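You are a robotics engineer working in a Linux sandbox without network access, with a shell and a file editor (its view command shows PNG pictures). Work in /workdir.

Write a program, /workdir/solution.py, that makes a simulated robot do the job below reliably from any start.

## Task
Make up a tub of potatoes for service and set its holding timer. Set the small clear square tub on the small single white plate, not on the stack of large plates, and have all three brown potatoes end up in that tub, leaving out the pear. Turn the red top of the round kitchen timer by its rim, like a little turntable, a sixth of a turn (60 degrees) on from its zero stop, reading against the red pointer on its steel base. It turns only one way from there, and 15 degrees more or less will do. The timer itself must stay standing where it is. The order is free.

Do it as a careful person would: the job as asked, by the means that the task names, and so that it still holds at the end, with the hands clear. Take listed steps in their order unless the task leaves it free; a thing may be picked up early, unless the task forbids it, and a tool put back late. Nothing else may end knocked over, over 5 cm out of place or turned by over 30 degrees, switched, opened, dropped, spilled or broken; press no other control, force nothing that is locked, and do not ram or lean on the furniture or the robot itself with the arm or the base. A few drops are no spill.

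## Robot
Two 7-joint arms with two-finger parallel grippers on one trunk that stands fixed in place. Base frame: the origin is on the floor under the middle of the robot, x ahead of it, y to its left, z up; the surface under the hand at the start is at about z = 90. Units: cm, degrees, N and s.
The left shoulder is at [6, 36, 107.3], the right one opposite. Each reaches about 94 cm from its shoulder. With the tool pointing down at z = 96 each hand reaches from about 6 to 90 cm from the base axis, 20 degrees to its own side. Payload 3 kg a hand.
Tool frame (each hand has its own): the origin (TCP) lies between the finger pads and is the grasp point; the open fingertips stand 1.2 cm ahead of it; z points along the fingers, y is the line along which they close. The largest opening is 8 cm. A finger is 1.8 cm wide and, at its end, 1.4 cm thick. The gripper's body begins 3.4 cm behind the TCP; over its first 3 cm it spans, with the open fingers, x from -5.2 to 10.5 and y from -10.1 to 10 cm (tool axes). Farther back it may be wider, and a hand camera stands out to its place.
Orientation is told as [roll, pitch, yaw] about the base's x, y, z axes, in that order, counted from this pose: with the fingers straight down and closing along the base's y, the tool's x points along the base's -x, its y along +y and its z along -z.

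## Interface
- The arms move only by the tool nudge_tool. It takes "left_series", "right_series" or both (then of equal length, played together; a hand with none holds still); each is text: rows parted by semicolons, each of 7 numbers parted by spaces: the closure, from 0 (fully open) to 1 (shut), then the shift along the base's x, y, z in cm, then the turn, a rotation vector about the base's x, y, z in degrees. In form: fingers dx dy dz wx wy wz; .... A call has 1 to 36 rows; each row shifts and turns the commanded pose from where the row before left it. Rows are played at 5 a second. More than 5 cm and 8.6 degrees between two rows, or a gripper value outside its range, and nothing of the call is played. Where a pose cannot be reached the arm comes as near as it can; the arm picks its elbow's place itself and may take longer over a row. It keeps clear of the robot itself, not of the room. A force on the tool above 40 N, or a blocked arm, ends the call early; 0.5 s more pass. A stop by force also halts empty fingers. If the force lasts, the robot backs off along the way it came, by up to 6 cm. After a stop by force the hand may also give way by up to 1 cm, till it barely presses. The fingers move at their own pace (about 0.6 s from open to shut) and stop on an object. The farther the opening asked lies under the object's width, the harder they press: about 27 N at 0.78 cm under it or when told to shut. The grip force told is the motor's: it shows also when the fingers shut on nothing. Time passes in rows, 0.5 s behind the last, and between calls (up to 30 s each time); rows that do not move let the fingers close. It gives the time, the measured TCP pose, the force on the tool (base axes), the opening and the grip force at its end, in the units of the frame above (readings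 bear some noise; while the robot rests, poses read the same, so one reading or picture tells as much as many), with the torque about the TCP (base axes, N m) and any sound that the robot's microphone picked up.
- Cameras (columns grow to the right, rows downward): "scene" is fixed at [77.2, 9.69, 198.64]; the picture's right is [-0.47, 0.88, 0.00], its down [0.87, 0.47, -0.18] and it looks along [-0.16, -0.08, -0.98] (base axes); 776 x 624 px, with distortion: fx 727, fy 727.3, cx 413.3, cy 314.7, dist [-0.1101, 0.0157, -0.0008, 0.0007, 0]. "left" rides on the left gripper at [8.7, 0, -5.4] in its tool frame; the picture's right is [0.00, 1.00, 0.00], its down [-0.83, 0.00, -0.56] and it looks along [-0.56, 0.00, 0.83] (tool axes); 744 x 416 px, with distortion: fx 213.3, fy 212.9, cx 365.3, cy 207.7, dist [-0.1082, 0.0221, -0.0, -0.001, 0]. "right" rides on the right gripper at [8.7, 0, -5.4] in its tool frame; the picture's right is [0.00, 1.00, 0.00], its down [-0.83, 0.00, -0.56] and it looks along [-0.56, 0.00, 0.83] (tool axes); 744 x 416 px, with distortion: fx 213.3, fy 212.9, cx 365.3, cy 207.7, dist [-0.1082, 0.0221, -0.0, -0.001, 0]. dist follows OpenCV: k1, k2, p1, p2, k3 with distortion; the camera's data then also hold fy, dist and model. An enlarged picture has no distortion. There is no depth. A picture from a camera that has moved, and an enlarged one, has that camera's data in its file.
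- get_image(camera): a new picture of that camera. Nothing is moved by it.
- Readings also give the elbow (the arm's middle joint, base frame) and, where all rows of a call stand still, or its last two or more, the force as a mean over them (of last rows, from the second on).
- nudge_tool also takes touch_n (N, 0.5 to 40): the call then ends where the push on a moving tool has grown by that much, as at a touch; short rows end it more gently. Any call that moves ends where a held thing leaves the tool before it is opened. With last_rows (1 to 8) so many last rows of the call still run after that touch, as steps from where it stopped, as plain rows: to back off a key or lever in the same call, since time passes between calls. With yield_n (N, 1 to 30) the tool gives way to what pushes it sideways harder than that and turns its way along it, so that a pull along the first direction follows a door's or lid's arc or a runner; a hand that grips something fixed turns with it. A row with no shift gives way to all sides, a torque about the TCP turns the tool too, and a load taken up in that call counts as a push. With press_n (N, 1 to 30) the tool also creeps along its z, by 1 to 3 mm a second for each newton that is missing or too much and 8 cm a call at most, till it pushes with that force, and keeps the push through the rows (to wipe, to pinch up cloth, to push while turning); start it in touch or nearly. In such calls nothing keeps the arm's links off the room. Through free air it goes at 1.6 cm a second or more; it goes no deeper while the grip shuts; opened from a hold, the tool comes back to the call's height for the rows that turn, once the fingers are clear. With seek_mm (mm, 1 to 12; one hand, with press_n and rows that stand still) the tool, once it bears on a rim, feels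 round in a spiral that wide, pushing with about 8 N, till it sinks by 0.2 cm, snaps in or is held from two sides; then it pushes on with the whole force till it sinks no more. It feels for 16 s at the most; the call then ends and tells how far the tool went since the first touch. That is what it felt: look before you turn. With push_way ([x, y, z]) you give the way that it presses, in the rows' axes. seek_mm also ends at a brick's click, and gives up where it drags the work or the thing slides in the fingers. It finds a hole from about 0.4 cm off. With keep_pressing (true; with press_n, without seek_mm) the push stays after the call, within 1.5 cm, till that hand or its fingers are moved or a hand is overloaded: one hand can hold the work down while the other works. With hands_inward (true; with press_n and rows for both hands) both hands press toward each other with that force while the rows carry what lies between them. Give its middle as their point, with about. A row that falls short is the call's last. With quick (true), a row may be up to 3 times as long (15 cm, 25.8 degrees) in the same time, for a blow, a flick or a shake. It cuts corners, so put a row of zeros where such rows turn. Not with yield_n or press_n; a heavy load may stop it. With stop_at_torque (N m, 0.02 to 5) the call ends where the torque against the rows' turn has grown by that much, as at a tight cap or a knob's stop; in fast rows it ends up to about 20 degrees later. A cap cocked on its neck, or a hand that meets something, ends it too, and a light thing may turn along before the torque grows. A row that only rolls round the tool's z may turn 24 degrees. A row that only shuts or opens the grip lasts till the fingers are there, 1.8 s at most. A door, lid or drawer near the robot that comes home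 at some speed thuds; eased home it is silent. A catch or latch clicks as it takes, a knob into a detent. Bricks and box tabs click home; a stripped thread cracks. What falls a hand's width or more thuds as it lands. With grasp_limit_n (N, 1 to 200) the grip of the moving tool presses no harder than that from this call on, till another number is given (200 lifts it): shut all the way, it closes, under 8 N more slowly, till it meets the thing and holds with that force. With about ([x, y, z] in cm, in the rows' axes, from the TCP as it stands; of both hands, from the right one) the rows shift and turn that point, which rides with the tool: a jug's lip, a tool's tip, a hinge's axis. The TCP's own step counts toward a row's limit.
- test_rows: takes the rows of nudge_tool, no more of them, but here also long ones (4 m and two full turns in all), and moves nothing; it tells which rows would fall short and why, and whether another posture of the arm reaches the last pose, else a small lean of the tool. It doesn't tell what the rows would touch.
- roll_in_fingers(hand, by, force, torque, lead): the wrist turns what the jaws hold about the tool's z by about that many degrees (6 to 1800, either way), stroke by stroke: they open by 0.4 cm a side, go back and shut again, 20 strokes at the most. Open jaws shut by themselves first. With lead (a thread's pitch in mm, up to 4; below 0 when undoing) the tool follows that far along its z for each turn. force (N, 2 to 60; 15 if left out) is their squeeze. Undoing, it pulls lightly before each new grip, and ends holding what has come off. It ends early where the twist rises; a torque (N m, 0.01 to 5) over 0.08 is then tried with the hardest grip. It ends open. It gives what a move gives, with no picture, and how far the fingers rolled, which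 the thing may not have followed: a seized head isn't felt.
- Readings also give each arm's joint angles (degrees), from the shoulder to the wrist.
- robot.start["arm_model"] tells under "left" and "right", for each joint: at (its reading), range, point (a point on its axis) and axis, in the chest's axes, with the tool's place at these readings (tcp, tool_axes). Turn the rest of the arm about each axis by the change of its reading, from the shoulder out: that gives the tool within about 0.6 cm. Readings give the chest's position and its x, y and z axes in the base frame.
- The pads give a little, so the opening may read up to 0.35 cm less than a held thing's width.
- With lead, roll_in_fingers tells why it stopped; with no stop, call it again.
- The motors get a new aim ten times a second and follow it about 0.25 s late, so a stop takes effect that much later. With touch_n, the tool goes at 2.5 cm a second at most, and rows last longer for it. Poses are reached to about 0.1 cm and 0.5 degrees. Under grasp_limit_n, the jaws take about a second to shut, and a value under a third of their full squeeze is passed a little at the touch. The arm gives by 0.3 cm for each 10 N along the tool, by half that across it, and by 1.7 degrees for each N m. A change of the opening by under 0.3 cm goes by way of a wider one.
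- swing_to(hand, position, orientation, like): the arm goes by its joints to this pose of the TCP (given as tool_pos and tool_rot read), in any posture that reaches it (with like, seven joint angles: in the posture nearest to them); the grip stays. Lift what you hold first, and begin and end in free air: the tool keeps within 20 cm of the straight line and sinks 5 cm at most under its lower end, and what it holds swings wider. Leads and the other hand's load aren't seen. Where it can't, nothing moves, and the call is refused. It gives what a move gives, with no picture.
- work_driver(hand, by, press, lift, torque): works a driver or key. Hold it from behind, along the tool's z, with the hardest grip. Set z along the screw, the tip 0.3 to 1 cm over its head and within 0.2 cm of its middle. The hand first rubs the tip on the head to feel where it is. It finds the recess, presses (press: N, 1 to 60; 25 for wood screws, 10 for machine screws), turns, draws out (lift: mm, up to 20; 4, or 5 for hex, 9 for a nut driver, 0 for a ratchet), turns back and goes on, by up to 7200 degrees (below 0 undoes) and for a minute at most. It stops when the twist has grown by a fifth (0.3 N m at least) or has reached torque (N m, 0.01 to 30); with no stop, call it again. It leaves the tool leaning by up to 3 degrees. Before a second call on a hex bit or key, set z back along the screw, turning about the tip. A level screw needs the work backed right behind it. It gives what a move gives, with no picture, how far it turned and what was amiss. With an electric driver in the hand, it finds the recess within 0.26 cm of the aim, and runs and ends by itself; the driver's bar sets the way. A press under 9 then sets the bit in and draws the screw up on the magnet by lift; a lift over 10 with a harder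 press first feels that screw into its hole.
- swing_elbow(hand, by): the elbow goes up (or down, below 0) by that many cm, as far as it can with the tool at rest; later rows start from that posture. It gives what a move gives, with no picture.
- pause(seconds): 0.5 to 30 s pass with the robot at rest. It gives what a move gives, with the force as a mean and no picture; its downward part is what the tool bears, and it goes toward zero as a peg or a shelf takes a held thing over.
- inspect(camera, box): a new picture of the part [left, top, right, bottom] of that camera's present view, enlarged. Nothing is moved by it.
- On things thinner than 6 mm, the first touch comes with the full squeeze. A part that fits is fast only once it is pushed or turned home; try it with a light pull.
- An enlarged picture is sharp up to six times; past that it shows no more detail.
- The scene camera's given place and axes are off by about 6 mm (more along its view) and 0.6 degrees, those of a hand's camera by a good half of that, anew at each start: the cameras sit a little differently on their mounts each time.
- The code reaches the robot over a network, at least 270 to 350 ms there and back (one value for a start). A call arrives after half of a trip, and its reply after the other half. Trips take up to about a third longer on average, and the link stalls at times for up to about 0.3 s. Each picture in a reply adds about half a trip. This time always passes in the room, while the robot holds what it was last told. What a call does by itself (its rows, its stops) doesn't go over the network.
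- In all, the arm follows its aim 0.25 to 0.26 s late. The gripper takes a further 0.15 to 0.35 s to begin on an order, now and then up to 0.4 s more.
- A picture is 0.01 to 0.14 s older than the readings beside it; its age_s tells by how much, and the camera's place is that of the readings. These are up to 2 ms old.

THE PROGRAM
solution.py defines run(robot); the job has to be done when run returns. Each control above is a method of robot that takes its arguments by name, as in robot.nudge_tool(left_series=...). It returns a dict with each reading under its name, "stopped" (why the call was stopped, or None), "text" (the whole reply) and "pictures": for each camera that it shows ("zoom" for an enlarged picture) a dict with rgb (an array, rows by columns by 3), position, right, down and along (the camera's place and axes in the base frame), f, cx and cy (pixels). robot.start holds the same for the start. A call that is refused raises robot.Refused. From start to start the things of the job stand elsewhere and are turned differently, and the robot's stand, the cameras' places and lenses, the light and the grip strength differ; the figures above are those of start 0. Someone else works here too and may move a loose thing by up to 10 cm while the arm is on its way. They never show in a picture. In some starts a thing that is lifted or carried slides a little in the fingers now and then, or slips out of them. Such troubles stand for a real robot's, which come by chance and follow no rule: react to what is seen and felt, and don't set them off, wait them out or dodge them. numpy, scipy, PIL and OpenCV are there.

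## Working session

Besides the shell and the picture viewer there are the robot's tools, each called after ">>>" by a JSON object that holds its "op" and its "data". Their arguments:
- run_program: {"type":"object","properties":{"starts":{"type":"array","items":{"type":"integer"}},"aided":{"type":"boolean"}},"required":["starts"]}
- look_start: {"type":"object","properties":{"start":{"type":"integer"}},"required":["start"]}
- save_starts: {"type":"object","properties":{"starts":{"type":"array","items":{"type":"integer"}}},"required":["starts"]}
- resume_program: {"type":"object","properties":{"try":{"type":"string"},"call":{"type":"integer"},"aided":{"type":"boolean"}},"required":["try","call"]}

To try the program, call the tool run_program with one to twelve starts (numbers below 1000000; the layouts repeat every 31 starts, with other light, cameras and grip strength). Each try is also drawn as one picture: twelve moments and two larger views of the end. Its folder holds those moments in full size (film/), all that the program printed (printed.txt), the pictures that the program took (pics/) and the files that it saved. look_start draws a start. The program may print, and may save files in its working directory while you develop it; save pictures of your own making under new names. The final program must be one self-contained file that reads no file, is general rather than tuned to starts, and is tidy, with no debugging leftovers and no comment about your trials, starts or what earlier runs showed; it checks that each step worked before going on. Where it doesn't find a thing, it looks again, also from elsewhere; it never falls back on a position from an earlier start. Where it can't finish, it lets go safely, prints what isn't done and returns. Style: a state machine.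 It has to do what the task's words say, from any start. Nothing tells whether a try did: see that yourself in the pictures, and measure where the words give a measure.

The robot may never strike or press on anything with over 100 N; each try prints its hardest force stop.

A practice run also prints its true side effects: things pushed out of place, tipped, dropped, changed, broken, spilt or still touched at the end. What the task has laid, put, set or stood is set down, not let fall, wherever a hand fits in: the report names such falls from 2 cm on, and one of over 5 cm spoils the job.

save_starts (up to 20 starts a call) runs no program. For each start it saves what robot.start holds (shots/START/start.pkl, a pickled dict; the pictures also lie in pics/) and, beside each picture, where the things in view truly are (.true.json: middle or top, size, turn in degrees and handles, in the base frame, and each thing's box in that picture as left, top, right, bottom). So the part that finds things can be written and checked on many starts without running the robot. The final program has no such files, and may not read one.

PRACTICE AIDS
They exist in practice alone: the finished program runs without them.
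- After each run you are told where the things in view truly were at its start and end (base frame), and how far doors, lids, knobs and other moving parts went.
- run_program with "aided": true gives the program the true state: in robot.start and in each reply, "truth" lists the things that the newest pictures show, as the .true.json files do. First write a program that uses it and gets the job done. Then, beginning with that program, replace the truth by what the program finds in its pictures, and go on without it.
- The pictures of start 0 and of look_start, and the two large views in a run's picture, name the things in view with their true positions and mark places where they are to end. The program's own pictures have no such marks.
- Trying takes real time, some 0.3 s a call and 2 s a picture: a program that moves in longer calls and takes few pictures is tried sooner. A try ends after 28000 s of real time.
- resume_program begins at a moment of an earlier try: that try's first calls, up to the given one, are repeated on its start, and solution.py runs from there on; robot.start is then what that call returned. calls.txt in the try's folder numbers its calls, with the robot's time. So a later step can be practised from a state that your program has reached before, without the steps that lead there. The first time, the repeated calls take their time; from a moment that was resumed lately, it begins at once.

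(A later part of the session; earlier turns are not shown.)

```bash
cd /workdir && cat src/a_head.py src/b_geom.py src/c_vision.py
```

```text
"""Make up a tub of potatoes on the side plate and set the kitchen timer.

A state machine (class Job) looks at the counter, takes the next thing that is
not done, does it and looks again. Lengths are in cm and angles in degrees, in
the robot's base frame.
"""
from collections import Counter, deque
from dataclasses import dataclass, replace
from functools import lru_cache
from itertools import product

import cv2
import numpy as np
from scipy import ndimage
from scipy.spatial import Delaunay
from scipy.spatial.transform import Rotation

COUNTER_Z = 90.0
WORK_AREA = (42.0, 98.0, -52.0, 56.0)  # x from, x to, y from, y to

PLATE_RADIUS, PLATE_HEIGHT = 9.93, 1.9
STACK_RADIUS, STACK_HEIGHT = 13.5, 4.3
TUB_OUTER, TUB_INNER = (8.8, 8.1, 3.4), (7.25, 6.58, 2.1)  # half sides, corner radius
TUB_HEIGHT, TUB_FLANGE = 10.0, 0.4
TUB_TAPER = 5.0
TUB_SEAT = 1.0  # how much higher the tub stands on the plate
BOWL_OUTER, BOWL_INNER, BOWL_HEIGHT = (16.8, 18.0, 8.0), (14.4, 16.2, 6.5), 15.0
POTATO = (4.55, 3.25, 2.65)  # half axes
POTATOES = 3
TIMER_RADIUS, TIMER_HEIGHT = 3.1, 6.3
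TIMER_GOAL, TIMER_SLACK = 60.0, 8.0
TIMER_RATE = 0.1  # degrees a second that it runs back
TIMER_LEAD = 2.0  # what it runs back during the last checks
TIMER_GIVE = 4.0  # what a turn loses in the fingers and at the base


# ---------------------------------------------------------------- geometry

def heading(degrees):
    """Level unit vector at that angle from the base's x."""
    return np.array([np.cos(np.radians(degrees)), np.sin(np.radians(degrees))])


def bearing(vector):
    return float(np.degrees(np.arctan2(vector[1], vector[0])))


def wrap(angle, period=360.0):
    return (angle + period / 2) % period - period / 2


def turned(points, degrees):
    c, s = heading(degrees)
    return np.asarray(points) @ np.array([[c, s], [-s, c]])


def distance(a, b):
    return float(np.linalg.norm(np.subtract(a, b)))


def at_height(xy, z):
    xy = np.asarray(xy, float)
    return np.concatenate([xy, np.full(xy.shape[:-1] + (1,), z)], axis=-1)


def box_distance(points, shape):
    """Signed distance of level points from a rounded rectangle."""
    half_x, half_y, radius = shape
    q = np.abs(points) - (half_x - radius, half_y - radius)
    return np.linalg.norm(np.maximum(q, 0), axis=-1) + np.minimum(q.max(axis=-1), 0) - radius


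def outline(shape, spacing=0.4):
    """Points and outward normals round a rounded rectangle (or a circle)."""
    half_x, half_y, radius = shape
    corner = np.array([half_x - radius, half_y - radius])
    points, normals = [], []
    signs = [(1, 1), (-1, 1), (-1, -1), (1, -1)]
    for k, sign in enumerate(signs):
        arc = heading(90 * k + np.arange(0, 90, np.degrees(spacing / radius))).T
        start, end = corner * sign, corner * signs[(k + 1) % 4]
        shares = np.linspace(0, 1, int(distance(start, end) / spacing), endpoint=False)
        normal = heading(90 * k + 90)
        points += [start + radius * arc, start + np.outer(shares, end - start) + radius * normal]
        normals += [arc, np.tile(normal, (len(shares), 1))]
    return np.vstack(points), np.vstack(normals)


@dataclass(eq=False)
class Thing:
    kind: str
    xy: np.ndarray
    yaw: float = 0.0
    top: float = COUNTER_Z
    quality: float = 1.0
    slope: tuple = (0.0, 0.0)  # how its top rises along x and y


# ------------------------------------------------------------------ vision

class Grid:
    """A level raster over part of the counter; rows run along x."""

    def __init__(self, area, step):
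        self.step = step
        self.origin = np.array([area[0], area[2]])
        axes = np.arange(area[0], area[1], step), np.arange(area[2], area[3], step)
        self.xy = np.stack(np.meshgrid(*axes, indexing="ij"), axis=-1)

    @classmethod
    def around(cls, xy, half, step):
        return cls((xy[0] - half, xy[0] + half, xy[1] - half, xy[1] + half), step)

    def sample(self, raster, points):
        cells = ((points - self.origin) / self.step).astype(np.float32)
        return cv2.remap(raster, cells[..., 1], cells[..., 0], cv2.INTER_LINEAR)

    def least(self, raster, width):
        """Each cell's least value over a square of that width."""
        return ndimage.minimum_filter(raster, int(width / self.step) | 1)


class View:
    """One white-balanced picture, with its camera and the parts that show the room."""

    HUES = {"potato": (19, 50), "timer": (-16, 14), "pear": (55, 100)}

    def __init__(self, picture, shift=0.0):
        self.camera = picture
        self.position = np.asarray(picture["position"], float) + shift
        rgb = picture["rgb"].astype(np.float32)
        grey = rgb.mean(axis=2)
        neutral = (grey > 25) & (rgb.max(axis=2) < 240) & (np.ptp(rgb, axis=2) < 0.4 * grey)
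        if neutral.any():
            rgb /= np.median(rgb[neutral] / grey[neutral][:, None], axis=0)
        self.rgb, self.grey = rgb, rgb.mean(axis=2)
        self.hsv = cv2.cvtColor(cv2.GaussianBlur(rgb, (0, 0), 0.8) / 255, cv2.COLOR_RGB2HSV)
        self.open = np.ones(grey.shape, np.float32)

    def covered(self, points):
        """Mask of the pixels that the convex body with these corners covers."""
        mask = np.zeros(self.open.shape, np.uint8)
        pixels = self.project(points)
        pixels = pixels[pixels[:, 0] > -999].astype(np.int32)
        if len(pixels) > 2:
            cv2.fillConvexPoly(mask, cv2.convexHull(pixels), 1)
        return mask > 0

    def hide_hand(self, tcp, axes, opening, with_potato=False):
        bodies = [[(x, side * (opening / 2 + y), z) for x in (-1.1, 1.1)
                   for y, z in ((-0.1, 1.3), (1.6, 1.3), (3.0, -2.2), (3.0, -3.4), (0.8, -3.4))]
                  for side in (-1, 1)]
        if with_potato:
            bodies.append([*product((-5, 5), (-2.5, 2.5), (-1.6, 2.5)),
                           *product((-3, 3), (-3.6, 3.6), (-2.8, 3.6))])
        for body in bodies:
            self.open[self.covered(tcp + np.array(body) @ axes.T)] = 0
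        self.open[int(self.project(tcp + axes @ (1.8, 0.0, -3.0))[1]):] = 0

    def shows(self, xy, radius, z):
        """Whether most of a level disc lies in open view."""
        disc = xy + radius * heading(np.arange(0, 360, 30)).T
        return self.sample(at_height(disc, z)[None], self.open)[0].mean() > 0.7

    def project(self, points):
        """Pixels of base points; far outside the picture for those that it cannot show."""
        c = self.camera
        offset = np.asarray(points, float) - self.position
        depth = np.maximum(offset @ c["along"], 1e-3)
        x, y = offset @ c["right"] / depth, offset @ c["down"] / depth
        r2 = x * x + y * y
        if c.get("dist") is not None:
            k1, k2, p1, p2, k3 = c["dist"]
            gain = 1 + r2 * (k1 + r2 * (k2 + r2 * k3))
            x, y = (x * gain + 2 * p1 * x * y + p2 * (r2 + 2 * x * x),
                    y * gain + p1 * (r2 + 2 * y * y) + 2 * p2 * x * y)
        pixels = np.stack([c["f"] * x + c["cx"], c.get("fy", c["f"]) * y + c["cy"]], axis=-1)
        return np.where((r2 < 5)[..., None], pixels, -1e3)

    def sample(self, points, *images):
        pixels = self.project(points).astype(np.float32)
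        return [cv2.remap(image, pixels[..., 0], pixels[..., 1], cv2.INTER_LINEAR)
                for image in images]

    def colour(self, kind):
        low, high = self.HUES[kind]
        hue = wrap(self.hsv[..., 0])
        vivid = (self.hsv[..., 1] > 0.36) & (self.hsv[..., 2] > 0.1)
        return (vivid & (hue > low) & (hue < high)).astype(np.float32) * self.open

    def edges(self, grid, heights, clear):
        """Edges in the plane at these heights: their direction away from a rim, and their weight.

        A white rim is lighter than what lies beside it. A clear rim is faint: it lightens a dark
        background and dims a bright one.
        """
        grey, shown, chroma = self.sample(np.dstack([grid.xy, heights]), self.grey, self.open,
                                          np.ascontiguousarray(self.hsv[..., 1]))
        tone = cv2.GaussianBlur(np.log(grey + 12), (0, 0), 0.15 / grid.step)
        along_x, along_y = np.gradient(tone, grid.step)
        sign = grid.least((shown > 0.99) & (chroma < 0.36), 0.8).astype(np.float32)
        contrast = 0.25
        if clear:
            level = np.median(self.grey[self.open > 0])
            low, high = grid.least(grey, 0.6), -grid.least(-grey, 0.6)
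            faint = grid.least(high - low < 0.8 * level, 0.4)
            sign *= faint * ((low < 1.8 * level) - 0.7 * (low > 2.5 * level))
            contrast = np.where(sign < 0, 0.035, 0.07)
        gain = -sign / np.sqrt(along_x ** 2 + along_y ** 2 + contrast ** 2)
        return np.dstack([gain * along_x, gain * along_y, np.abs(sign)]).astype(np.float32)


FINGER_EDGES = (  # ends in tool axes (y from the pad's face), and whether dark turns light there
    ((0.9, 0.93, 0.9), (0.9, 0.93, -0.4), True),
    ((0.8, 0.93, -0.5), (-0.7, 0.93, -0.5), True),
    ((0.9, 0.1, 0.95), (0.9, 1.3, 0.95), False),
    ((0.9, 1.42, 0.9), (0.9, 1.42, -0.4), False),
    ((0.9, 1.5, -0.6), (0.9, 2.6, -2.1), False),
    ((0.9, 2.65, -2.3), (0.9, 2.65, -3.0), False),
)


def mount_error(view, tcp, axes, opening):
    """How far a hand camera truly sits from its given place (tool axes), read off the fingers."""
    middles, sides, signed = [], [], []
    for side, (start, end, dark_to_light) in product((-1, 1), FINGER_EDGES):
        line = (np.linspace(start, end, 8) + (0, opening / 2, 0)) * (1, side, 1)
        points = tcp + line @ axes.T
        across = np.cross(points[-1] - points[0], points[0] - view.position) * side
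        middles.append(points)
        sides.append(np.tile(0.06 * across / np.linalg.norm(across), (len(points), 1)))
        signed += [dark_to_light] * len(points)
    middles, sides, signed = np.vstack(middles), np.vstack(sides), np.array(signed)
    tone = cv2.GaussianBlur(np.log(view.grey + 12), (0, 0), 0.7)

    def match(errors):
        points = middles - (np.atleast_2d(errors) @ axes.T)[:, None]
        step = view.sample(points + sides, tone)[0] - view.sample(points - sides, tone)[0]
        step = step / np.hypot(step, 0.35)
        return np.where(signed, 2 * step, np.abs(step)).mean(axis=1)

    best = np.zeros(3)
    for span, count in ((1.35, 19), (0.2, 11), (0.04, 5)):
        errors = best + np.array(list(product(np.linspace(-span, span, count), repeat=3)))
        scores = match(errors)
        best = errors[scores.argmax()]
    return best, scores.max()


def lumps(view, kind, height, depth, size, ignored):
    """Rounded things of a colour, as (middle, yaw, half axes, whole), for the plane at height.

    depth is their vertical half axis and size their level half axes. A blob that is large
    enough for several is split.
    """
    grid = Grid(WORK_AREA, 0.15)
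    heeded = view.open * ~ignored
    mask, shown = view.sample(at_height(grid.xy, height), view.colour(kind) * heeded, heeded)
    mask = ndimage.binary_fill_holes(ndimage.binary_opening(mask > 0.5, iterations=3))
    border = ~ndimage.binary_erosion(shown > 0.99, iterations=3)
    labels, count = ndimage.label(mask)
    rise = view.position[2] - height
    found = []
    for label in range(1, count + 1):
        blob = labels == label
        slant = np.linalg.norm(grid.xy[blob].mean(axis=0) - view.position[:2]) / rise
        single = np.pi * np.prod(size) * np.hypot(1, slant * depth / np.mean(size))
        share = blob.sum() * grid.step ** 2 / single
        if share < 0.3:
            continue
        for part in split_blob(blob, int(np.clip(share + 0.35, 1, POTATOES)), size[1] / grid.step):
            points = grid.xy[part]
            seen = points.mean(axis=0)
            offset = (view.position[:2] - seen) * (1 - (depth / rise) ** 2)
            middle = view.position[:2] - offset
            shift = seen - middle
            form = ((4 * np.cov(points.T) - np.outer(shift, shift)) * (rise ** 2 - depth ** 2)
                    - depth ** 2 * np.outer(offset, offset)) / rise ** 2
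            squares, axes = np.linalg.eigh(form)
            halves = np.sqrt(np.maximum(squares[::-1], 0))
            found.append((middle, bearing(axes[:, 1]), halves, not (part & border).any()))
    return found


def split_blob(blob, parts, radius):
    """Part a blob at its waists into that many pieces."""
    if parts == 1:
        return [blob]
    depth = ndimage.distance_transform_edt(blob)
    cells = np.argwhere(blob)
    inner = depth[blob]
    for level in np.arange(0.3, 1.2, 0.05) * radius:
        cores, count = ndimage.label(depth > level)
        if count >= parts:
            nearest = ndimage.distance_transform_edt(cores == 0, return_distances=False,
                                                     return_indices=True)
            return [blob & (cores[tuple(nearest)] == k + 1) for k in range(count)]
    criteria = (cv2.TERM_CRITERIA_MAX_ITER, 30, 0)
    _, owner, _ = cv2.kmeans(cells.astype(np.float32), parts, None, criteria, 3,
                             cv2.KMEANS_PP_CENTERS)
    owners = np.full(blob.shape, -1)
    owners[blob] = owner.ravel()
    return [owners == k for k in range(parts)]


ROUNDED = {  # height of the middle, vertical half axis, level half axes, height of the top
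    "potato": (POTATO[2], POTATO[2], POTATO[:2], 2 * POTATO[2]),
    "timer": (5.4, 0.9, (TIMER_RADIUS, TIMER_RADIUS), TIMER_HEIGHT),
    "pear": (4.4, 4.4, (3.3, 3.3), 9.7),
}


def tub_space(tub):
    """Corners of the room inside the tub."""
    ring = turned(outline(TUB_INNER, 1.5)[0], tub.yaw)
    return np.vstack([at_height(tub.xy + ring, tub.top + 1),
                      at_height(tub.xy + 0.9 * ring, tub.top - TUB_HEIGHT)])


def find_rounded(view, kind, tub=None):
    """Potatoes, timer tops or pears outside the tub; quality tells how well the shape fits."""
    height, depth, size, top = ROUNDED[kind]
    ignored = view.covered(tub_space(tub)) if tub else np.zeros(view.open.shape, bool)
    things = []
    for middle, yaw, halves, whole in lumps(view, kind, COUNTER_Z + height, depth, size, ignored):
        misfit = np.abs(halves / size - 1).max()
        things.append(Thing(kind, middle, yaw, COUNTER_Z + top, (1 - misfit) * (1 if whole else 0.6)))
    return things


def find_heap(view, tub):
    """Level points, one for each square cm, that potatoes in the tub cover as seen from above."""
    grid = Grid.around(tub.xy, 12, 1.0)
    brown = view.colour("potato") * view.covered(tub_space(tub))
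    return grid.xy[view.sample(at_height(grid.xy, tub.top - TUB_HEIGHT + POTATO[2]), brown)[0] > 0.5]


class Rim:
    """A level rim of known shape, found by matching its outlines to the edges in a view."""

    STEP = 0.125

    def __init__(self, kind, outer, inner=None, clear=False):
        self.kind, self.clear = kind, clear
        self.points, self.normals = outline(outer)
        if inner:
            points, normals = outline(inner)
            self.points = np.vstack([self.points, points])
            self.normals = np.vstack([self.normals, -normals])
        self.reach = np.ceil(np.linalg.norm(self.points, axis=1).max()) + 2

    def _coarse(self, grid, edges):
        """The best place and yaw on a raster of half the fineness."""
        field = np.ascontiguousarray(cv2.GaussianBlur(edges[..., :2], (0, 0), 1.6)[::2, ::2])
        half = int(self.reach / (2 * self.STEP))
        best = (-np.inf, None)
        for yaw in range(0, 180, 5) if self.clear else [0]:
            template = np.zeros((2 * half + 1, 2 * half + 1, 2), np.float32)
            cells = np.round(turned(self.points, yaw) / (2 * self.STEP)).astype(int) + half
            np.add.at(template, tuple(cells.T), turned(self.normals, yaw))
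            score = cv2.matchTemplate(field, template, cv2.TM_CCORR)
            row, column = np.unravel_index(score.argmax(), score.shape)
            if score[row, column] > best[0]:
                best = (score[row, column], (*grid.xy[2 * (row + half), 2 * (column + half)], yaw))
        return np.array(best[1])

    def _refine(self, grid, edges, pose):
        shifts = np.linspace(-1, 1, 5)
        offsets = np.array(list(product(shifts, repeat=2)))
        least_seen = (0.5 if self.clear else 0.7) * len(self.points)
        for span in (0.6, 0.25, 0.1):
            fits = []
            for yaw in pose[2] + 7 * span * shifts if self.clear else [0]:
                places = pose[:2] + span * offsets
                seen = grid.sample(edges, places[:, None] + turned(self.points, yaw))
                match = (seen[..., :2] * turned(self.normals, yaw)).sum(axis=(1, 2))
                match /= np.maximum(seen[..., 2].sum(axis=1), least_seen)
                fits.append((match.max(), *places[match.argmax()], yaw))
            quality, *pose = max(fits)
        return quality, *pose

    def find(self, view, z, near=None, within=12.0, slope=(0.0, 0.0)):
        """The best match, anywhere or near a place where its plane is at z; quality is 1 at best."""
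        def height(xy):
            return z + (xy - (0 if near is None else near)) @ slope

        area = WORK_AREA if near is None else np.repeat(near, 2) + within * np.array([-1, 1, -1, 1])
        grid = Grid(area + self.reach * np.array([-1, 1, -1, 1]), self.STEP)
        edges = view.edges(grid, height(grid.xy), self.clear)
        guess = self._coarse(grid, edges)
        quality, *xy, yaw = max(self._refine(grid, edges, guess + (0, 0, turn)) for turn in (0, 90))
        return Thing(self.kind, np.array(xy), wrap(yaw, 180), height(np.array(xy)), quality, slope)


TUB_SEEN, TUB_SURE = 0.54, 0.6  # qualities of a match
TUB_RIM = Rim("tub", TUB_OUTER, TUB_INNER, clear=True)
BOWL_RIM = Rim("bowl", BOWL_OUTER, BOWL_INNER)
PLATE_RIM = Rim("plate", (PLATE_RADIUS,) * 3)
STACK_RIM = Rim("stack", (STACK_RADIUS,) * 3)


def find_plate(view, near=None):
    """The single small plate, which has no larger plate's rim round it."""
    plate = PLATE_RIM.find(view, COUNTER_Z + PLATE_HEIGHT, near)
    if plate.quality < 0.45:
        return None
    stack = STACK_RIM.find(view, COUNTER_Z + STACK_HEIGHT, plate.xy, within=2.5)
    return plate if stack.quality < plate.quality else None


def find_bowl(views):
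    """The tall washing-up bowl at the back of the counter, which the hands have to keep clear of."""
    sights = [BOWL_RIM.find(view, COUNTER_Z + BOWL_HEIGHT - 0.3, np.r_[WORK_AREA[1] + 4, view.position[1]], 16)
              for view in views]
    bowl = max(sights, key=lambda sight: sight.quality)
    return replace(bowl, top=COUNTER_Z + BOWL_HEIGHT) if bowl.quality > 0.25 else None


def find_tub(view, plate, near=None):
    """The tub: on the counter, in the plate's well, up on its rim or leaning off it."""
    rim = COUNTER_Z + TUB_HEIGHT - TUB_FLANGE
    sights = [TUB_RIM.find(view, rim, near)]
    if plate:
        apart = [distance(xy, plate.xy) for xy in (sights[0].xy, near) if xy is not None]
        if apart[0] < PLATE_RADIUS + 5:
            sights[0].quality = 0.0
        if min(apart) < PLATE_RADIUS + 7 or sights[0].quality < TUB_SURE:
            sights += [TUB_RIM.find(view, rim + TUB_SEAT, plate.xy, 5.0),
                       TUB_RIM.find(view, rim + PLATE_HEIGHT, plate.xy, PLATE_RADIUS)]
        if max(sight.quality for sight in sights) < TUB_SURE:
            sights += [TUB_RIM.find(view, rim + 1.3, plate.xy + 14 * outward, 5.0, -0.23 * outward)
                       for outward in heading(np.arange(0, 360, 45)).T]
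    tub = max(sights, key=lambda sight: sight.quality)
    tub.top += TUB_FLANGE
    return tub if tub.quality > TUB_SEEN else None


DIAL_ANGLES = np.arange(-58, 58, 0.25)  # the timer's side unrolled: columns, from the camera's side
DIAL_HEIGHTS = np.arange(6.0, 1.6, -0.025)  # and rows


def scale_patch(minutes):
    """A numeral of the timer's scale and the ticks under it, as ink on the unrolled side."""
    ink = np.zeros((60, 121), np.uint8)
    text = str(minutes)
    for k, digit in enumerate(text):
        glyph = np.zeros((200, 200), np.uint8)
        cv2.putText(glyph, digit, (20, 170), cv2.FONT_HERSHEY_COMPLEX, 6, 255, 22)
        left, top, width, height = cv2.boundingRect(glyph)
        start = 62 + 30 * k - 15 * len(text)
        ink[4:28, start:start + 26] = cv2.resize(glyph[top:top + height, left:left + width], (26, 24),
                                                 interpolation=cv2.INTER_AREA)
    for tick in range(-2, 3):
        ink[42 if tick else 32:, 58 + 24 * tick:63 + 24 * tick] = 150 if tick else 255
    return cv2.GaussianBlur(ink.astype(np.float32), (0, 0), 1.5)


SCALE = {6 * minutes: scale_patch(minutes) for minutes in range(0, 60, 10)}


def read_timer(view, xy, expected):
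    """The pointer's bearing and the degrees that the scale shows at it; None for what is not seen.

    Between numerals that fit about equally well, the expected reading decides.
    """
    facing = bearing(view.position[:2] - xy)
    ring = xy + TIMER_RADIUS * heading(facing + DIAL_ANGLES).T
    side = np.dstack([*np.broadcast_arrays(*ring.T, COUNTER_Z + DIAL_HEIGHTS[:, None])])
    rgb = view.sample(side, view.rgb)[0] + 4

    redness = cv2.blur(np.log(rgb[..., 0] / rgb[..., 1]), (9, 1))
    bar = redness[:, 18:-18] - np.maximum(redness[:, :-36], redness[:, 36:])
    bar = ndimage.minimum_filter1d(cv2.blur(bar, (1, 7)), 15, axis=0)[DIAL_HEIGHTS < 3.9]
    if bar.max() < 0.1:
        return None, None
    pointer = DIAL_ANGLES[18:-18][bar.max(axis=0).argmax()]

    tone = np.log(rgb[DIAL_HEIGHTS > 3.1, :, 1])
    ink = cv2.morphologyEx(tone, cv2.MORPH_BLACKHAT, np.ones((1, 35), np.uint8))
    past = pointer - DIAL_ANGLES[60:-60]
    fits = []
    for degrees, patch in SCALE.items():
        match = cv2.matchTemplate(ink, patch, cv2.TM_CCOEFF_NORMED).max(axis=0) * (np.abs(past) < 35)
        reading = degrees + past[match.argmax()]
        fits.append((match.max() - abs(reading - expected) / 1500, reading))
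    fit, reading = max(fits)
    return facing + pointer, reading if fit > 0.68 else None
```

```bash
cd /workdir && cat src/d_plan.py src/e_arm.py
```

```text
# ---------------------------------------------------------------- planning
# A pose is the array x, y, z, roll, pitch, yaw of a hand's TCP.

SIDE = {"left": 1, "right": -1}
SHOULDER = (6.0, 36.0, 107.3)
WRIST_BACK, WRIST_ASIDE, WRIST_REACH = 20.7, 8.8, 70.3
LAST_JOINT = (-195.0, 105.0)
FULL_OPENING, TUB_OPENING, PUSH_OPENING = 8.0, 6.0, 0.4
BODY_BACK = 3.4  # from the TCP to the gripper's body
CAMERA = (8.7, 0.0, -5.4)
TRAVEL_Z = COUNTER_Z + 18
TUB_GRIP_Z = COUNTER_Z + TUB_HEIGHT - 2.0
POTATO_GRIP_Z = COUNTER_Z + POTATO[2] + 0.15
APPROACH = 9.0  # how far before a grasp the hand stops to look
ROOMY = 1.2  # room round the hand that is enough
PUSH = 8.0  # how far a hemmed-in potato is pushed

SOLIDS = {  # level rounded rectangle, depth of the middle under the top, half height, rounding
    "potato": [((4.6, 3.3, 2.8), 2.65, 2.7, 2.2)],
    "timer": [((TIMER_RADIUS,) * 3, TIMER_HEIGHT / 2, TIMER_HEIGHT / 2, 0.3)],
    "pear": [((r, r, r), depth, r, r) for r, depth in ((3.6, 6.3), (2.4, 3.7), (1.6, 1.5))],
    "tub": [(TUB_OUTER, TUB_HEIGHT / 2, TUB_HEIGHT / 2, 0.0)],
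    "bowl": [(BOWL_OUTER, 1.5, 1.5, 0.0), (BOWL_INNER, BOWL_HEIGHT / 2, BOWL_HEIGHT / 2, 0.0)],
    "plate": [((PLATE_RADIUS,) * 3, PLATE_HEIGHT / 2, PLATE_HEIGHT / 2, 0.0)],
}


def pose_at(xy, z, yaw, pitch=0.0, roll=0.0):
    return np.array([xy[0], xy[1], z, roll, pitch, yaw], float)


@lru_cache(maxsize=4096)
def _tool_axes(*rpy):
    return Rotation.from_euler("xyz", rpy, degrees=True).as_matrix() @ np.diag([-1.0, 1.0, -1.0])


def tool_axes(rpy):
    return _tool_axes(*rpy)


def backed(pose, length):
    """The pose drawn back along the fingers."""
    return pose - length * np.r_[tool_axes(pose[3:])[:, 2], 0, 0, 0]


def with_z(pose, z):
    return np.r_[pose[:2], z, pose[3:]]


def shoulder(hand):
    return np.multiply(SHOULDER, (1, SIDE[hand], 1))


def overreach(hand, pose):
    """How far beyond the arm's length a pose lies."""
    fingers = tool_axes(pose[3:])[:, 2]
    span = shoulder(hand) - (pose[:3] - WRIST_BACK * fingers)
    along = span @ fingers
    return np.hypot(np.linalg.norm(span - along * fingers) - WRIST_ASIDE, along) - WRIST_REACH


def reaches(hand, *poses):
    """Whether the arm gets to all these poses with some room to spare in its joints."""
    for pose in poses:
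        last_joint = SIDE[hand] * (pose[5] - bearing(pose[:2] - shoulder(hand)[:2]))
        if overreach(hand, pose) > 0 or not LAST_JOINT[0] < last_joint < LAST_JOINT[1]:
            return False
    return True


def drawn_in(hand, pose):
    """The pose, brought toward the shoulder as far as the arm's length demands."""
    inward = heading(bearing(shoulder(hand)[:2] - pose[:2]))
    return pose + 1.1 * max(overreach(hand, pose), 0) * np.r_[inward, 0, 0, 0, 0]


def yaws_along(direction):
    """All hand yaws at which the fingers close across a direction."""
    return wrap(direction, 180) + np.array([-180, 0, 180])


def overhead(hand, tub, aside):
    """Pose from which the camera looks down into the tub, that far to the left of its middle."""
    for pitch, short in ((15, 2.0), (8, 3.5), (0, 5.0)):
        camera = np.r_[tub.xy + (-short, aside), tub.top + 14.5]
        pose = np.r_[camera - tool_axes((0, pitch, 0)) @ CAMERA, 0, pitch, 0]
        if reaches(hand, pose):
            break
    return drawn_in(hand, pose)


@lru_cache(maxsize=None)
def hand_points(opening):
    """Points on the side of the gripper that faces the work, in tool axes."""
    finger = ((0, 1.2), (0.7, 1.2), (1.4, 1.2), (1.4, -0.5), (2.05, -1.35), (2.7, -2.2))
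    fingers = [(x, side * (opening / 2 + y), z)
               for x, side, (y, z) in product((-0.9, 0, 0.9), (-1, 1), finger)]
    body = product((-2.2, 0, 2.2), np.linspace(-10.2, 10.2, 17), (-BODY_BACK, -6.0))
    cameras = product((-5.5, -3.5, 7.0, 9.0, 11.0), (-2, 0, 2), (-4.3,))
    return np.array([*fingers, *body, *cameras], float)


def clearance(points, things, enough=ROOMY):
    """Least distance of base points from the things, counted up to what is enough."""
    least = enough
    for thing in things:
        near = points[points[:, 2] < thing.top + enough]
        near = near[np.hypot(*(near[:, :2] - thing.xy).T) < np.hypot(*SOLIDS[thing.kind][0][0][:2]) + enough]
        if not len(near):
            continue
        level = turned(near[:, :2] - thing.xy, -thing.yaw)
        for shape, depth, half_height, rounding in SOLIDS[thing.kind]:
            aside = box_distance(level, np.subtract(shape, rounding))
            above = np.abs(near[:, 2] - thing.top + depth) - half_height + rounding
            gap = np.hypot(np.maximum(aside, 0), np.maximum(above, 0)) + np.minimum(np.maximum(aside, above), 0)
            least = min(least, gap.min() - rounding)
    return least


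def hand_clearance(pose, things, opening=FULL_OPENING):
    """Room round the gripper at a pose and on the last stretch of the way to it."""
    points = np.vstack([hand_points(opening) - (0, 0, back) for back in (0, 1.5, 3, 6, APPROACH)])
    points = pose[:3] + points @ tool_axes(pose[3:]).T
    return min(clearance(points, things), points[:, 2].min() - COUNTER_Z + 0.5)


def crowding(room):
    """Cost of having only that much room."""
    return np.inf if room < 0.1 else 6 * max(0.0, ROOMY - room) ** 2


def cheapest(options, extra_cost):
    """Of options (cost, ...), the one with the least total cost, which replaces the first entry."""
    best = (np.inf,)
    for cost, *rest in sorted(options, key=lambda option: option[0]):
        if cost >= best[0]:
            break
        total = cost + extra_cost(*rest)
        if total < best[0]:
            best = (total, *rest)
    return best if np.isfinite(best[0]) else None


def yaw_cost(yaw):
    """The camera is best kept on the robot's side, away from the back of the counter."""
    return (yaw / 130) ** 2


def was_blocked(hand, pose, blocked):
    return any(hand == other and distance(pose[:2], spot[:2]) < 2.5
               and abs(wrap(pose[5] - spot[5])) < 8 and distance(pose[3:5], spot[3:5]) < 6
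               for other, spot in blocked)


def plan_potato_grasp(hands, potato, others, blocked, upright=False, present=None):
    """Cost, hand and pose for a grasp across the potato's width, if possible near the present yaw."""
    pitches = (0,) if upright else (0, -10, 10, -20, 20, -30, 30)
    rolls = (0,) if upright else (0, -8, 8, -15, 15)
    options = []
    for hand, yaw, skew, pitch, roll, slide, rise in product(
            hands, yaws_along(potato.yaw), (0, -8, 8, -16, 16), pitches, rolls, (0, -1, 1), (0, 0.3, 0.6)):
        cost = (yaw_cost(yaw) + (skew / 10) ** 2 + (pitch / 14) ** 2 + (roll / 8) ** 2 + 0.6 * abs(slide)
                + 5 * rise ** 2 + 3 * (present is not None and abs(yaw - present) > 90))
        xy = potato.xy + slide * heading(potato.yaw)
        options.append((cost, hand, pose_at(xy, POTATO_GRIP_Z + rise, yaw + skew, pitch, roll)))

    def extra(hand, pose):
        if not reaches(hand, pose, backed(pose, APPROACH)) or was_blocked(hand, pose, blocked):
            return np.inf
        return crowding(hand_clearance(pose, others))

    return cheapest(options, extra)


def with_slope(pose, thing):
    """A pose for a thing that stands level, tipped along with the thing as it really stands."""
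    tip = Rotation.from_rotvec([thing.slope[1], -thing.slope[0], 0])
    top = at_height(thing.xy, thing.top)
    roll, pitch, yaw = (tip * Rotation.from_euler("xyz", pose[3:], degrees=True)).as_euler("xyz", degrees=True)
    return np.r_[top + tip.apply(pose[:3] - top), roll, pitch, pose[5] + wrap(yaw - pose[5])]


def plan_tub_grasp(tub, goal, others, blocked):
    """Cost, hand, pose for pinching a wall, and the pose that then stands the tub on the goal."""
    options = []
    for hand, wall in product(SIDE, range(4)):
        outward = tub.yaw + 90 * wall
        arm = TUB_INNER[wall % 2] - 0.05
        for yaw in yaws_along(outward + 90):
            roll = TUB_TAPER * np.sin(np.radians(yaw - outward))
            grasp = with_slope(pose_at(tub.xy + arm * heading(outward), tub.top - 2.0, yaw, roll=roll), tub)
            square = wrap(yaw, 90)
            for turn in (-square, 0.0):
                place = pose_at(goal + arm * heading(outward + turn), TUB_GRIP_Z + TUB_SEAT, yaw + turn,
                                roll=roll)
                cost = (yaw_cost(yaw) + yaw_cost(yaw + turn) + abs(square + turn) / 30
                        - 0.3 * SIDE[hand] * heading(outward)[1] - SIDE[hand] * goal[1] / 40)
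                if reaches(hand, with_z(grasp, TRAVEL_Z), with_z(place, TRAVEL_Z)):
                    options.append((cost, hand, grasp, place))

    def extra(hand, grasp, place):
        if was_blocked(hand, grasp, blocked):
            return np.inf
        return crowding(min(hand_clearance(pose, others, TUB_OPENING) for pose in (grasp, place)))

    return cheapest(options, extra)


def carried(points, grasp, pose):
    """Where points of a thing, taken at grasp, are when the hand is at pose."""
    return pose[:3] + (points - grasp[:3]) @ tool_axes(grasp[3:]) @ tool_axes(pose[3:]).T


def underside(thing):
    """Points on the lower outside of a potato or of the tub."""
    if thing.kind == "potato":
        layers = [(SOLIDS["potato"][0][0], share, POTATO[2] + drop)
                  for share, drop in ((1.0, 0.0), (0.85, 1.6), (0.5, POTATO[2]))]
    else:
        layers = [(TUB_OUTER, 1.0, TUB_FLANGE), (TUB_INNER, 1.0, 4.0), (TUB_INNER, 0.95, 7.0),
                  (TUB_INNER, 0.92, TUB_HEIGHT)]
    points = np.vstack([at_height(thing.xy + share * turned(outline(shape, 1.5)[0], thing.yaw), thing.top - drop)
                        for shape, share, drop in layers])
    level = pose_at(thing.xy, thing.top, 0)
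    return carried(points, level, with_slope(level, thing))


def plan_relay(hand, grasp, potato, loader, others, on_counter):
    """Cost and pose for laying a potato down where the loading hand can take it upright."""
    options = []
    for xy in Grid((48, 82, -26, 26), 1.5).xy.reshape(-1, 2):
        if distance(xy, potato.xy) < 4 or not on_counter(xy, 4.0):
            continue
        for yaw in range(-90, 91, 15):
            place = np.r_[xy, grasp[2:5], yaw]
            again = pose_at(xy, grasp[2], yaw)
            if reaches(hand, with_z(place, TRAVEL_Z)) and reaches(loader, with_z(again, TRAVEL_Z)):
                options.append((distance(xy, grasp[:2]) / 40 + yaw_cost(yaw), place, again))

    load = underside(potato)

    def extra(place, again):
        room = clearance(carried(load, grasp, place), others, 3 * ROOMY)
        if room < 1.0:
            return np.inf
        hand_room = min(hand_clearance(pose, others) for pose in (place, again))
        return crowding(room / 3) + crowding(hand_room)

    return cheapest(options, extra)


def plan_push(potato, others, blocked, on_counter):
    """Cost, hand and the poses between which the shut fingers push a potato into the open."""
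    options = []
    for way in heading(np.arange(0, 360, 20)).T:
        stages = [replace(potato, xy=potato.xy + share * PUSH * way) for share in (0.3, 0.6, 1.0)]
        rooms = [clearance(underside(stage), others, PUSH) for stage in stages]
        if min(rooms) < -0.5 or not on_counter(stages[-1].xy, 3.0):
            continue
        behind = potato.xy - (np.linalg.norm(turned(way, -potato.yaw) * POTATO[:2]) + 2.2) * way
        shift = (PUSH + 1) * np.r_[way, 0, 0, 0, 0]
        way_cost = (PUSH - rooms[-1]) / 2 + max(0.0, stages[-1].xy[0] - 76) / 2
        for hand, yaw, pitch, roll in product(SIDE, range(-120, 121, 15), (0, -15, 15, -30, 30),
                                              (0, -15, 15)):
            start = pose_at(behind, POTATO_GRIP_Z + 0.9, yaw, pitch, roll)
            cost = way_cost + yaw_cost(yaw) + (pitch / 14) ** 2 + (roll / 10) ** 2
            options.append((cost, hand, start, start + shift))

    def extra(hand, start, end):
        if (not reaches(hand, start, end, backed(start, APPROACH)) or was_blocked(hand, start, blocked)
                or hand_clearance(start, others, PUSH_OPENING) < 0):
            return np.inf
        return crowding(min(hand_clearance(pose, others, PUSH_OPENING)
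                            for pose in np.linspace(start, end, 4)))

    return cheapest(options, extra)


def plan_carry(hand, start, end, thing, others, on_counter):
    """Waypoints of a low way from over start to over end on which a thing clears the others."""
    load, margin = underside(thing), 1.0 if thing.kind == "tub" else 1.8
    aside = heading(bearing(end[:2] - start[:2]) + 90)
    options = []
    for lift, swerve in product(np.arange(2.5, 15.0), (0, -4, 4, -8, 8, -12, 12)):
        middle = (start + end) / 2 + swerve * np.r_[aside, 0, 0, 0, 0]
        path = [with_z(pose, min(start[2], end[2]) + lift) for pose in (start, middle, end)]
        if (not swerve or on_counter(middle[:2], 3.0)) and reaches(hand, *path):
            options.append((lift + 0.2 * abs(swerve), path if swerve else path[::2]))

    def extra(path):
        for a, b in zip(path, path[1:]):
            for pose in np.linspace(a, b, int(np.abs(b - a).max() / 3) + 2):
                points = pose[:3] + hand_points(7.0) @ tool_axes(pose[3:]).T
                at_end = min(distance(pose[:2], stop[:2]) for stop in (start, end)) < 2
                points = np.vstack([points, carried(load, start, pose)])
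                if clearance(points, others, margin) < (0.0 if at_end else margin):
                    return np.inf
        return 0.0

    best = cheapest(options, extra)
    return best[1] if best else [with_z(pose, TRAVEL_Z) for pose in (start, end)]


def plan_drops(tub, heap, yaw):
    """Places and yaws, best first, for letting a potato down into the tub beside those in it.

    The fingers close along a diagonal of the tub, where they have the most room.
    """
    corner = bearing(np.subtract(TUB_INNER[:2], TUB_INNER[2]))
    offsets = (-2.1, 2.1) if len(heap) < 65 else (-2.4, -1.0, 0.0, 1.0, 2.4)
    options = []
    for sign, offset in product((-1, 1), offsets):
        diagonal = wrap(tub.yaw + sign * corner - 90, 180)
        xy = tub.xy + offset * heading(diagonal + 90)
        beneath = np.linalg.norm(turned(heap - xy, -diagonal) / POTATO[:2], axis=1) < 1
        options.append((beneath.sum() + offset ** 2 + abs(diagonal - yaw) / 100, xy, diagonal))
    return [option[1:] for option in sorted(options, key=lambda option: option[0])]


# -------------------------------------------------------------------- arms

class Setback(Exception):
    """A step did not go as it should have."""


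class Arm:
    """One arm with its gripper and camera; it keeps track of the commanded pose."""

    def __init__(self, robot, hand, readings):
        self.robot, self.hand, self.readings = robot, hand, readings
        self.aim = self.pose(near=0.0)
        self.closure = 1 - min(self.opening / FULL_OPENING, 1.0)
        self.mount_error = np.zeros(3)
        self.holding = None

    @property
    def opening(self):
        return self.readings[f"{self.hand}_gripper_width"]

    def pose(self, near=None):
        """The measured pose, its yaw counted on from the commanded one."""
        pose = np.r_[self.readings[f"{self.hand}_tool_pos"], self.readings[f"{self.hand}_tool_rot"]]
        near = self.aim[5] if near is None else near
        pose[5] = near + wrap(pose[5] - near)
        return pose

    def _play(self, rows, **options):
        series = "; ".join(" ".join(f"{value:.4f}" for value in (self.closure, *row)) for row in rows)
        reply = self.robot.nudge_tool(**{f"{self.hand}_series": series}, **options)
        self.readings.update(reply)
        return reply["stopped"]

    def _follow(self, path, stride, dwell=0, **options):
        """Play a path, each leg eased in and out; gives why it was stopped, or None."""
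        poses = [self.aim] * (1 + dwell)
        for goal in path:
            leg = goal - poses[-1]
            count = max(np.linalg.norm(leg[:3]) / stride, np.linalg.norm(leg[3:]) / (2.4 * stride))
            if count > 0.01:
                shares = np.cumsum([0.5, *np.ones(int(count)), 0.5] if count > 1 else [1.0])
                poses += list(poses[-1] + np.outer(shares / shares[-1], leg))
        for first in range(0, len(poses) - 1, 36):
            part = poses[first:first + 37]
            rows = [np.r_[b[:3] - a[:3], Rotation.from_matrix(
                tool_axes(b[3:]) @ tool_axes(a[3:]).T).as_rotvec(degrees=True)]
                for a, b in zip(part, part[1:])]
            stopped = self._play(rows, **options)
            self.aim = part[-1] if not stopped else part[len(part) // 2]
            miss = self.pose() - self.aim
            if stopped or np.linalg.norm(miss[:3]) > 1.2 or np.abs(miss[3:]).max() > 5:
                self.aim = self.pose()
                return stopped or "it fell short"
        return None

    def move(self, *path, stride=3.0, **options):
        stopped = self._follow(path, stride, **options)
        if stopped:
            raise Setback(f"the {self.hand} arm did not get through: {stopped}")

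    def feel(self, *path, force=4.0):
        """Go slowly until something is touched; gives how far short of the end that was."""
        stopped = self._follow(path, 0.5, touch_n=force)
        if stopped and "as much as was asked" not in stopped:
            raise Setback(f"the {self.hand} arm did not get through: {stopped}")
        return distance(self.aim[:3], path[-1][:3])

    def trim(self):
        """Take out what the hand still lies beside its aim."""
        self._play([np.r_[(self.aim - self.pose())[:2], np.zeros(4)], np.zeros(6)])

    def rise(self):
        if self.aim[2] < TRAVEL_Z - 0.5:
            self.move(drawn_in(self.hand, with_z(self.aim, TRAVEL_Z)))

    def travel(self, goal):
        """Take the hand to a pose, above the things on the counter and within the arm's reach.

        Where the pose lies lower than those things reach, the hand feels its way down to it.
        """
        self.rise()
        way = np.linspace(self.aim, with_z(goal, max(TRAVEL_Z, goal[2])), 5)[1:]
        if all(overreach(self.hand, pose) <= 0 for pose in way):
            way = way[-1:]
        self.move(*[drawn_in(self.hand, pose) for pose in way])
        if self.feel(goal) > 0.5:
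            raise Setback("the hand met something on its way down")

    def descend(self, grasp):
        """Go on along the fingers to a grasp, and draw back if they touch something on the way."""
        if self.feel(backed(grasp, 5.5), grasp) > 0.5:
            self.move(backed(self.aim, 4), stride=1.5)
            raise Setback("the hand met something on its way down")

    def untwist(self):
        """Bring the upper arm back to its plain posture if it has drifted round; in free air only."""
        joints = list(self.readings[f"{self.hand}_joint angles"])
        if abs(joints[2]) > 25:
            joints[:3] = joints[0] + joints[2], 0.0, 0.0
            self.readings.update(self.robot.swing_to(
                hand=self.hand, position=self.aim[:3].tolist(), orientation=wrap(self.aim[3:]).tolist(),
                like=joints))

    def settle(self):
        """Stand still a moment, and forget a thing that is no longer between the fingers."""
        self._play(np.zeros((2, 6)))
        if self.opening < 0.15:
            self.holding = None

    def carry(self, *path, stride):
        self.move(*path, stride=stride)
        if self.opening < 0.15:
            raise Setback(f"the {self.holding} has slipped out of the fingers")

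    def open_to(self, width):
        self.closure = 1 - min(width / FULL_OPENING, 1.0)
        self.holding = None
        self._play(np.zeros((2, 6)))

    def shut(self, force):
        self.closure = 1.0
        self._play(np.zeros((2, 6)), grasp_limit_n=force)
        return self.opening

    def _picture(self):
        return self.robot.get_image(camera=self.hand)["pictures"][self.hand]

    def calibrate(self, picture=None):
        """Find where the camera truly sits; tells whether the fingers were clearly seen."""
        view = View(picture or self._picture())
        pose = self.pose()
        error, match = mount_error(view, pose[:3], tool_axes(pose[3:]), self.opening)
        if match > 0.8:
            self.mount_error = error
        return match > 0.8

    def look(self):
        picture, pose = self._picture(), self.pose()
        view = View(picture, tool_axes(pose[3:]) @ self.mount_error)
        view.hide_hand(pose[:3], tool_axes(pose[3:]), self.opening, self.holding == "potato")
        return view

    def look_closely(self, view, points):
        """An enlarged picture of the part of the present view that holds these points."""
        pixels = np.clip(view.project(points), 0, np.array(view.open.shape[::-1]) - 1)
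        box = [int(value) for value in (*pixels.min(axis=0), *pixels.max(axis=0))]
        picture = self.robot.inspect(camera=self.hand, box=box)["pictures"]["zoom"]
        return View(picture, tool_axes(self.aim[3:]) @ self.mount_error)
```

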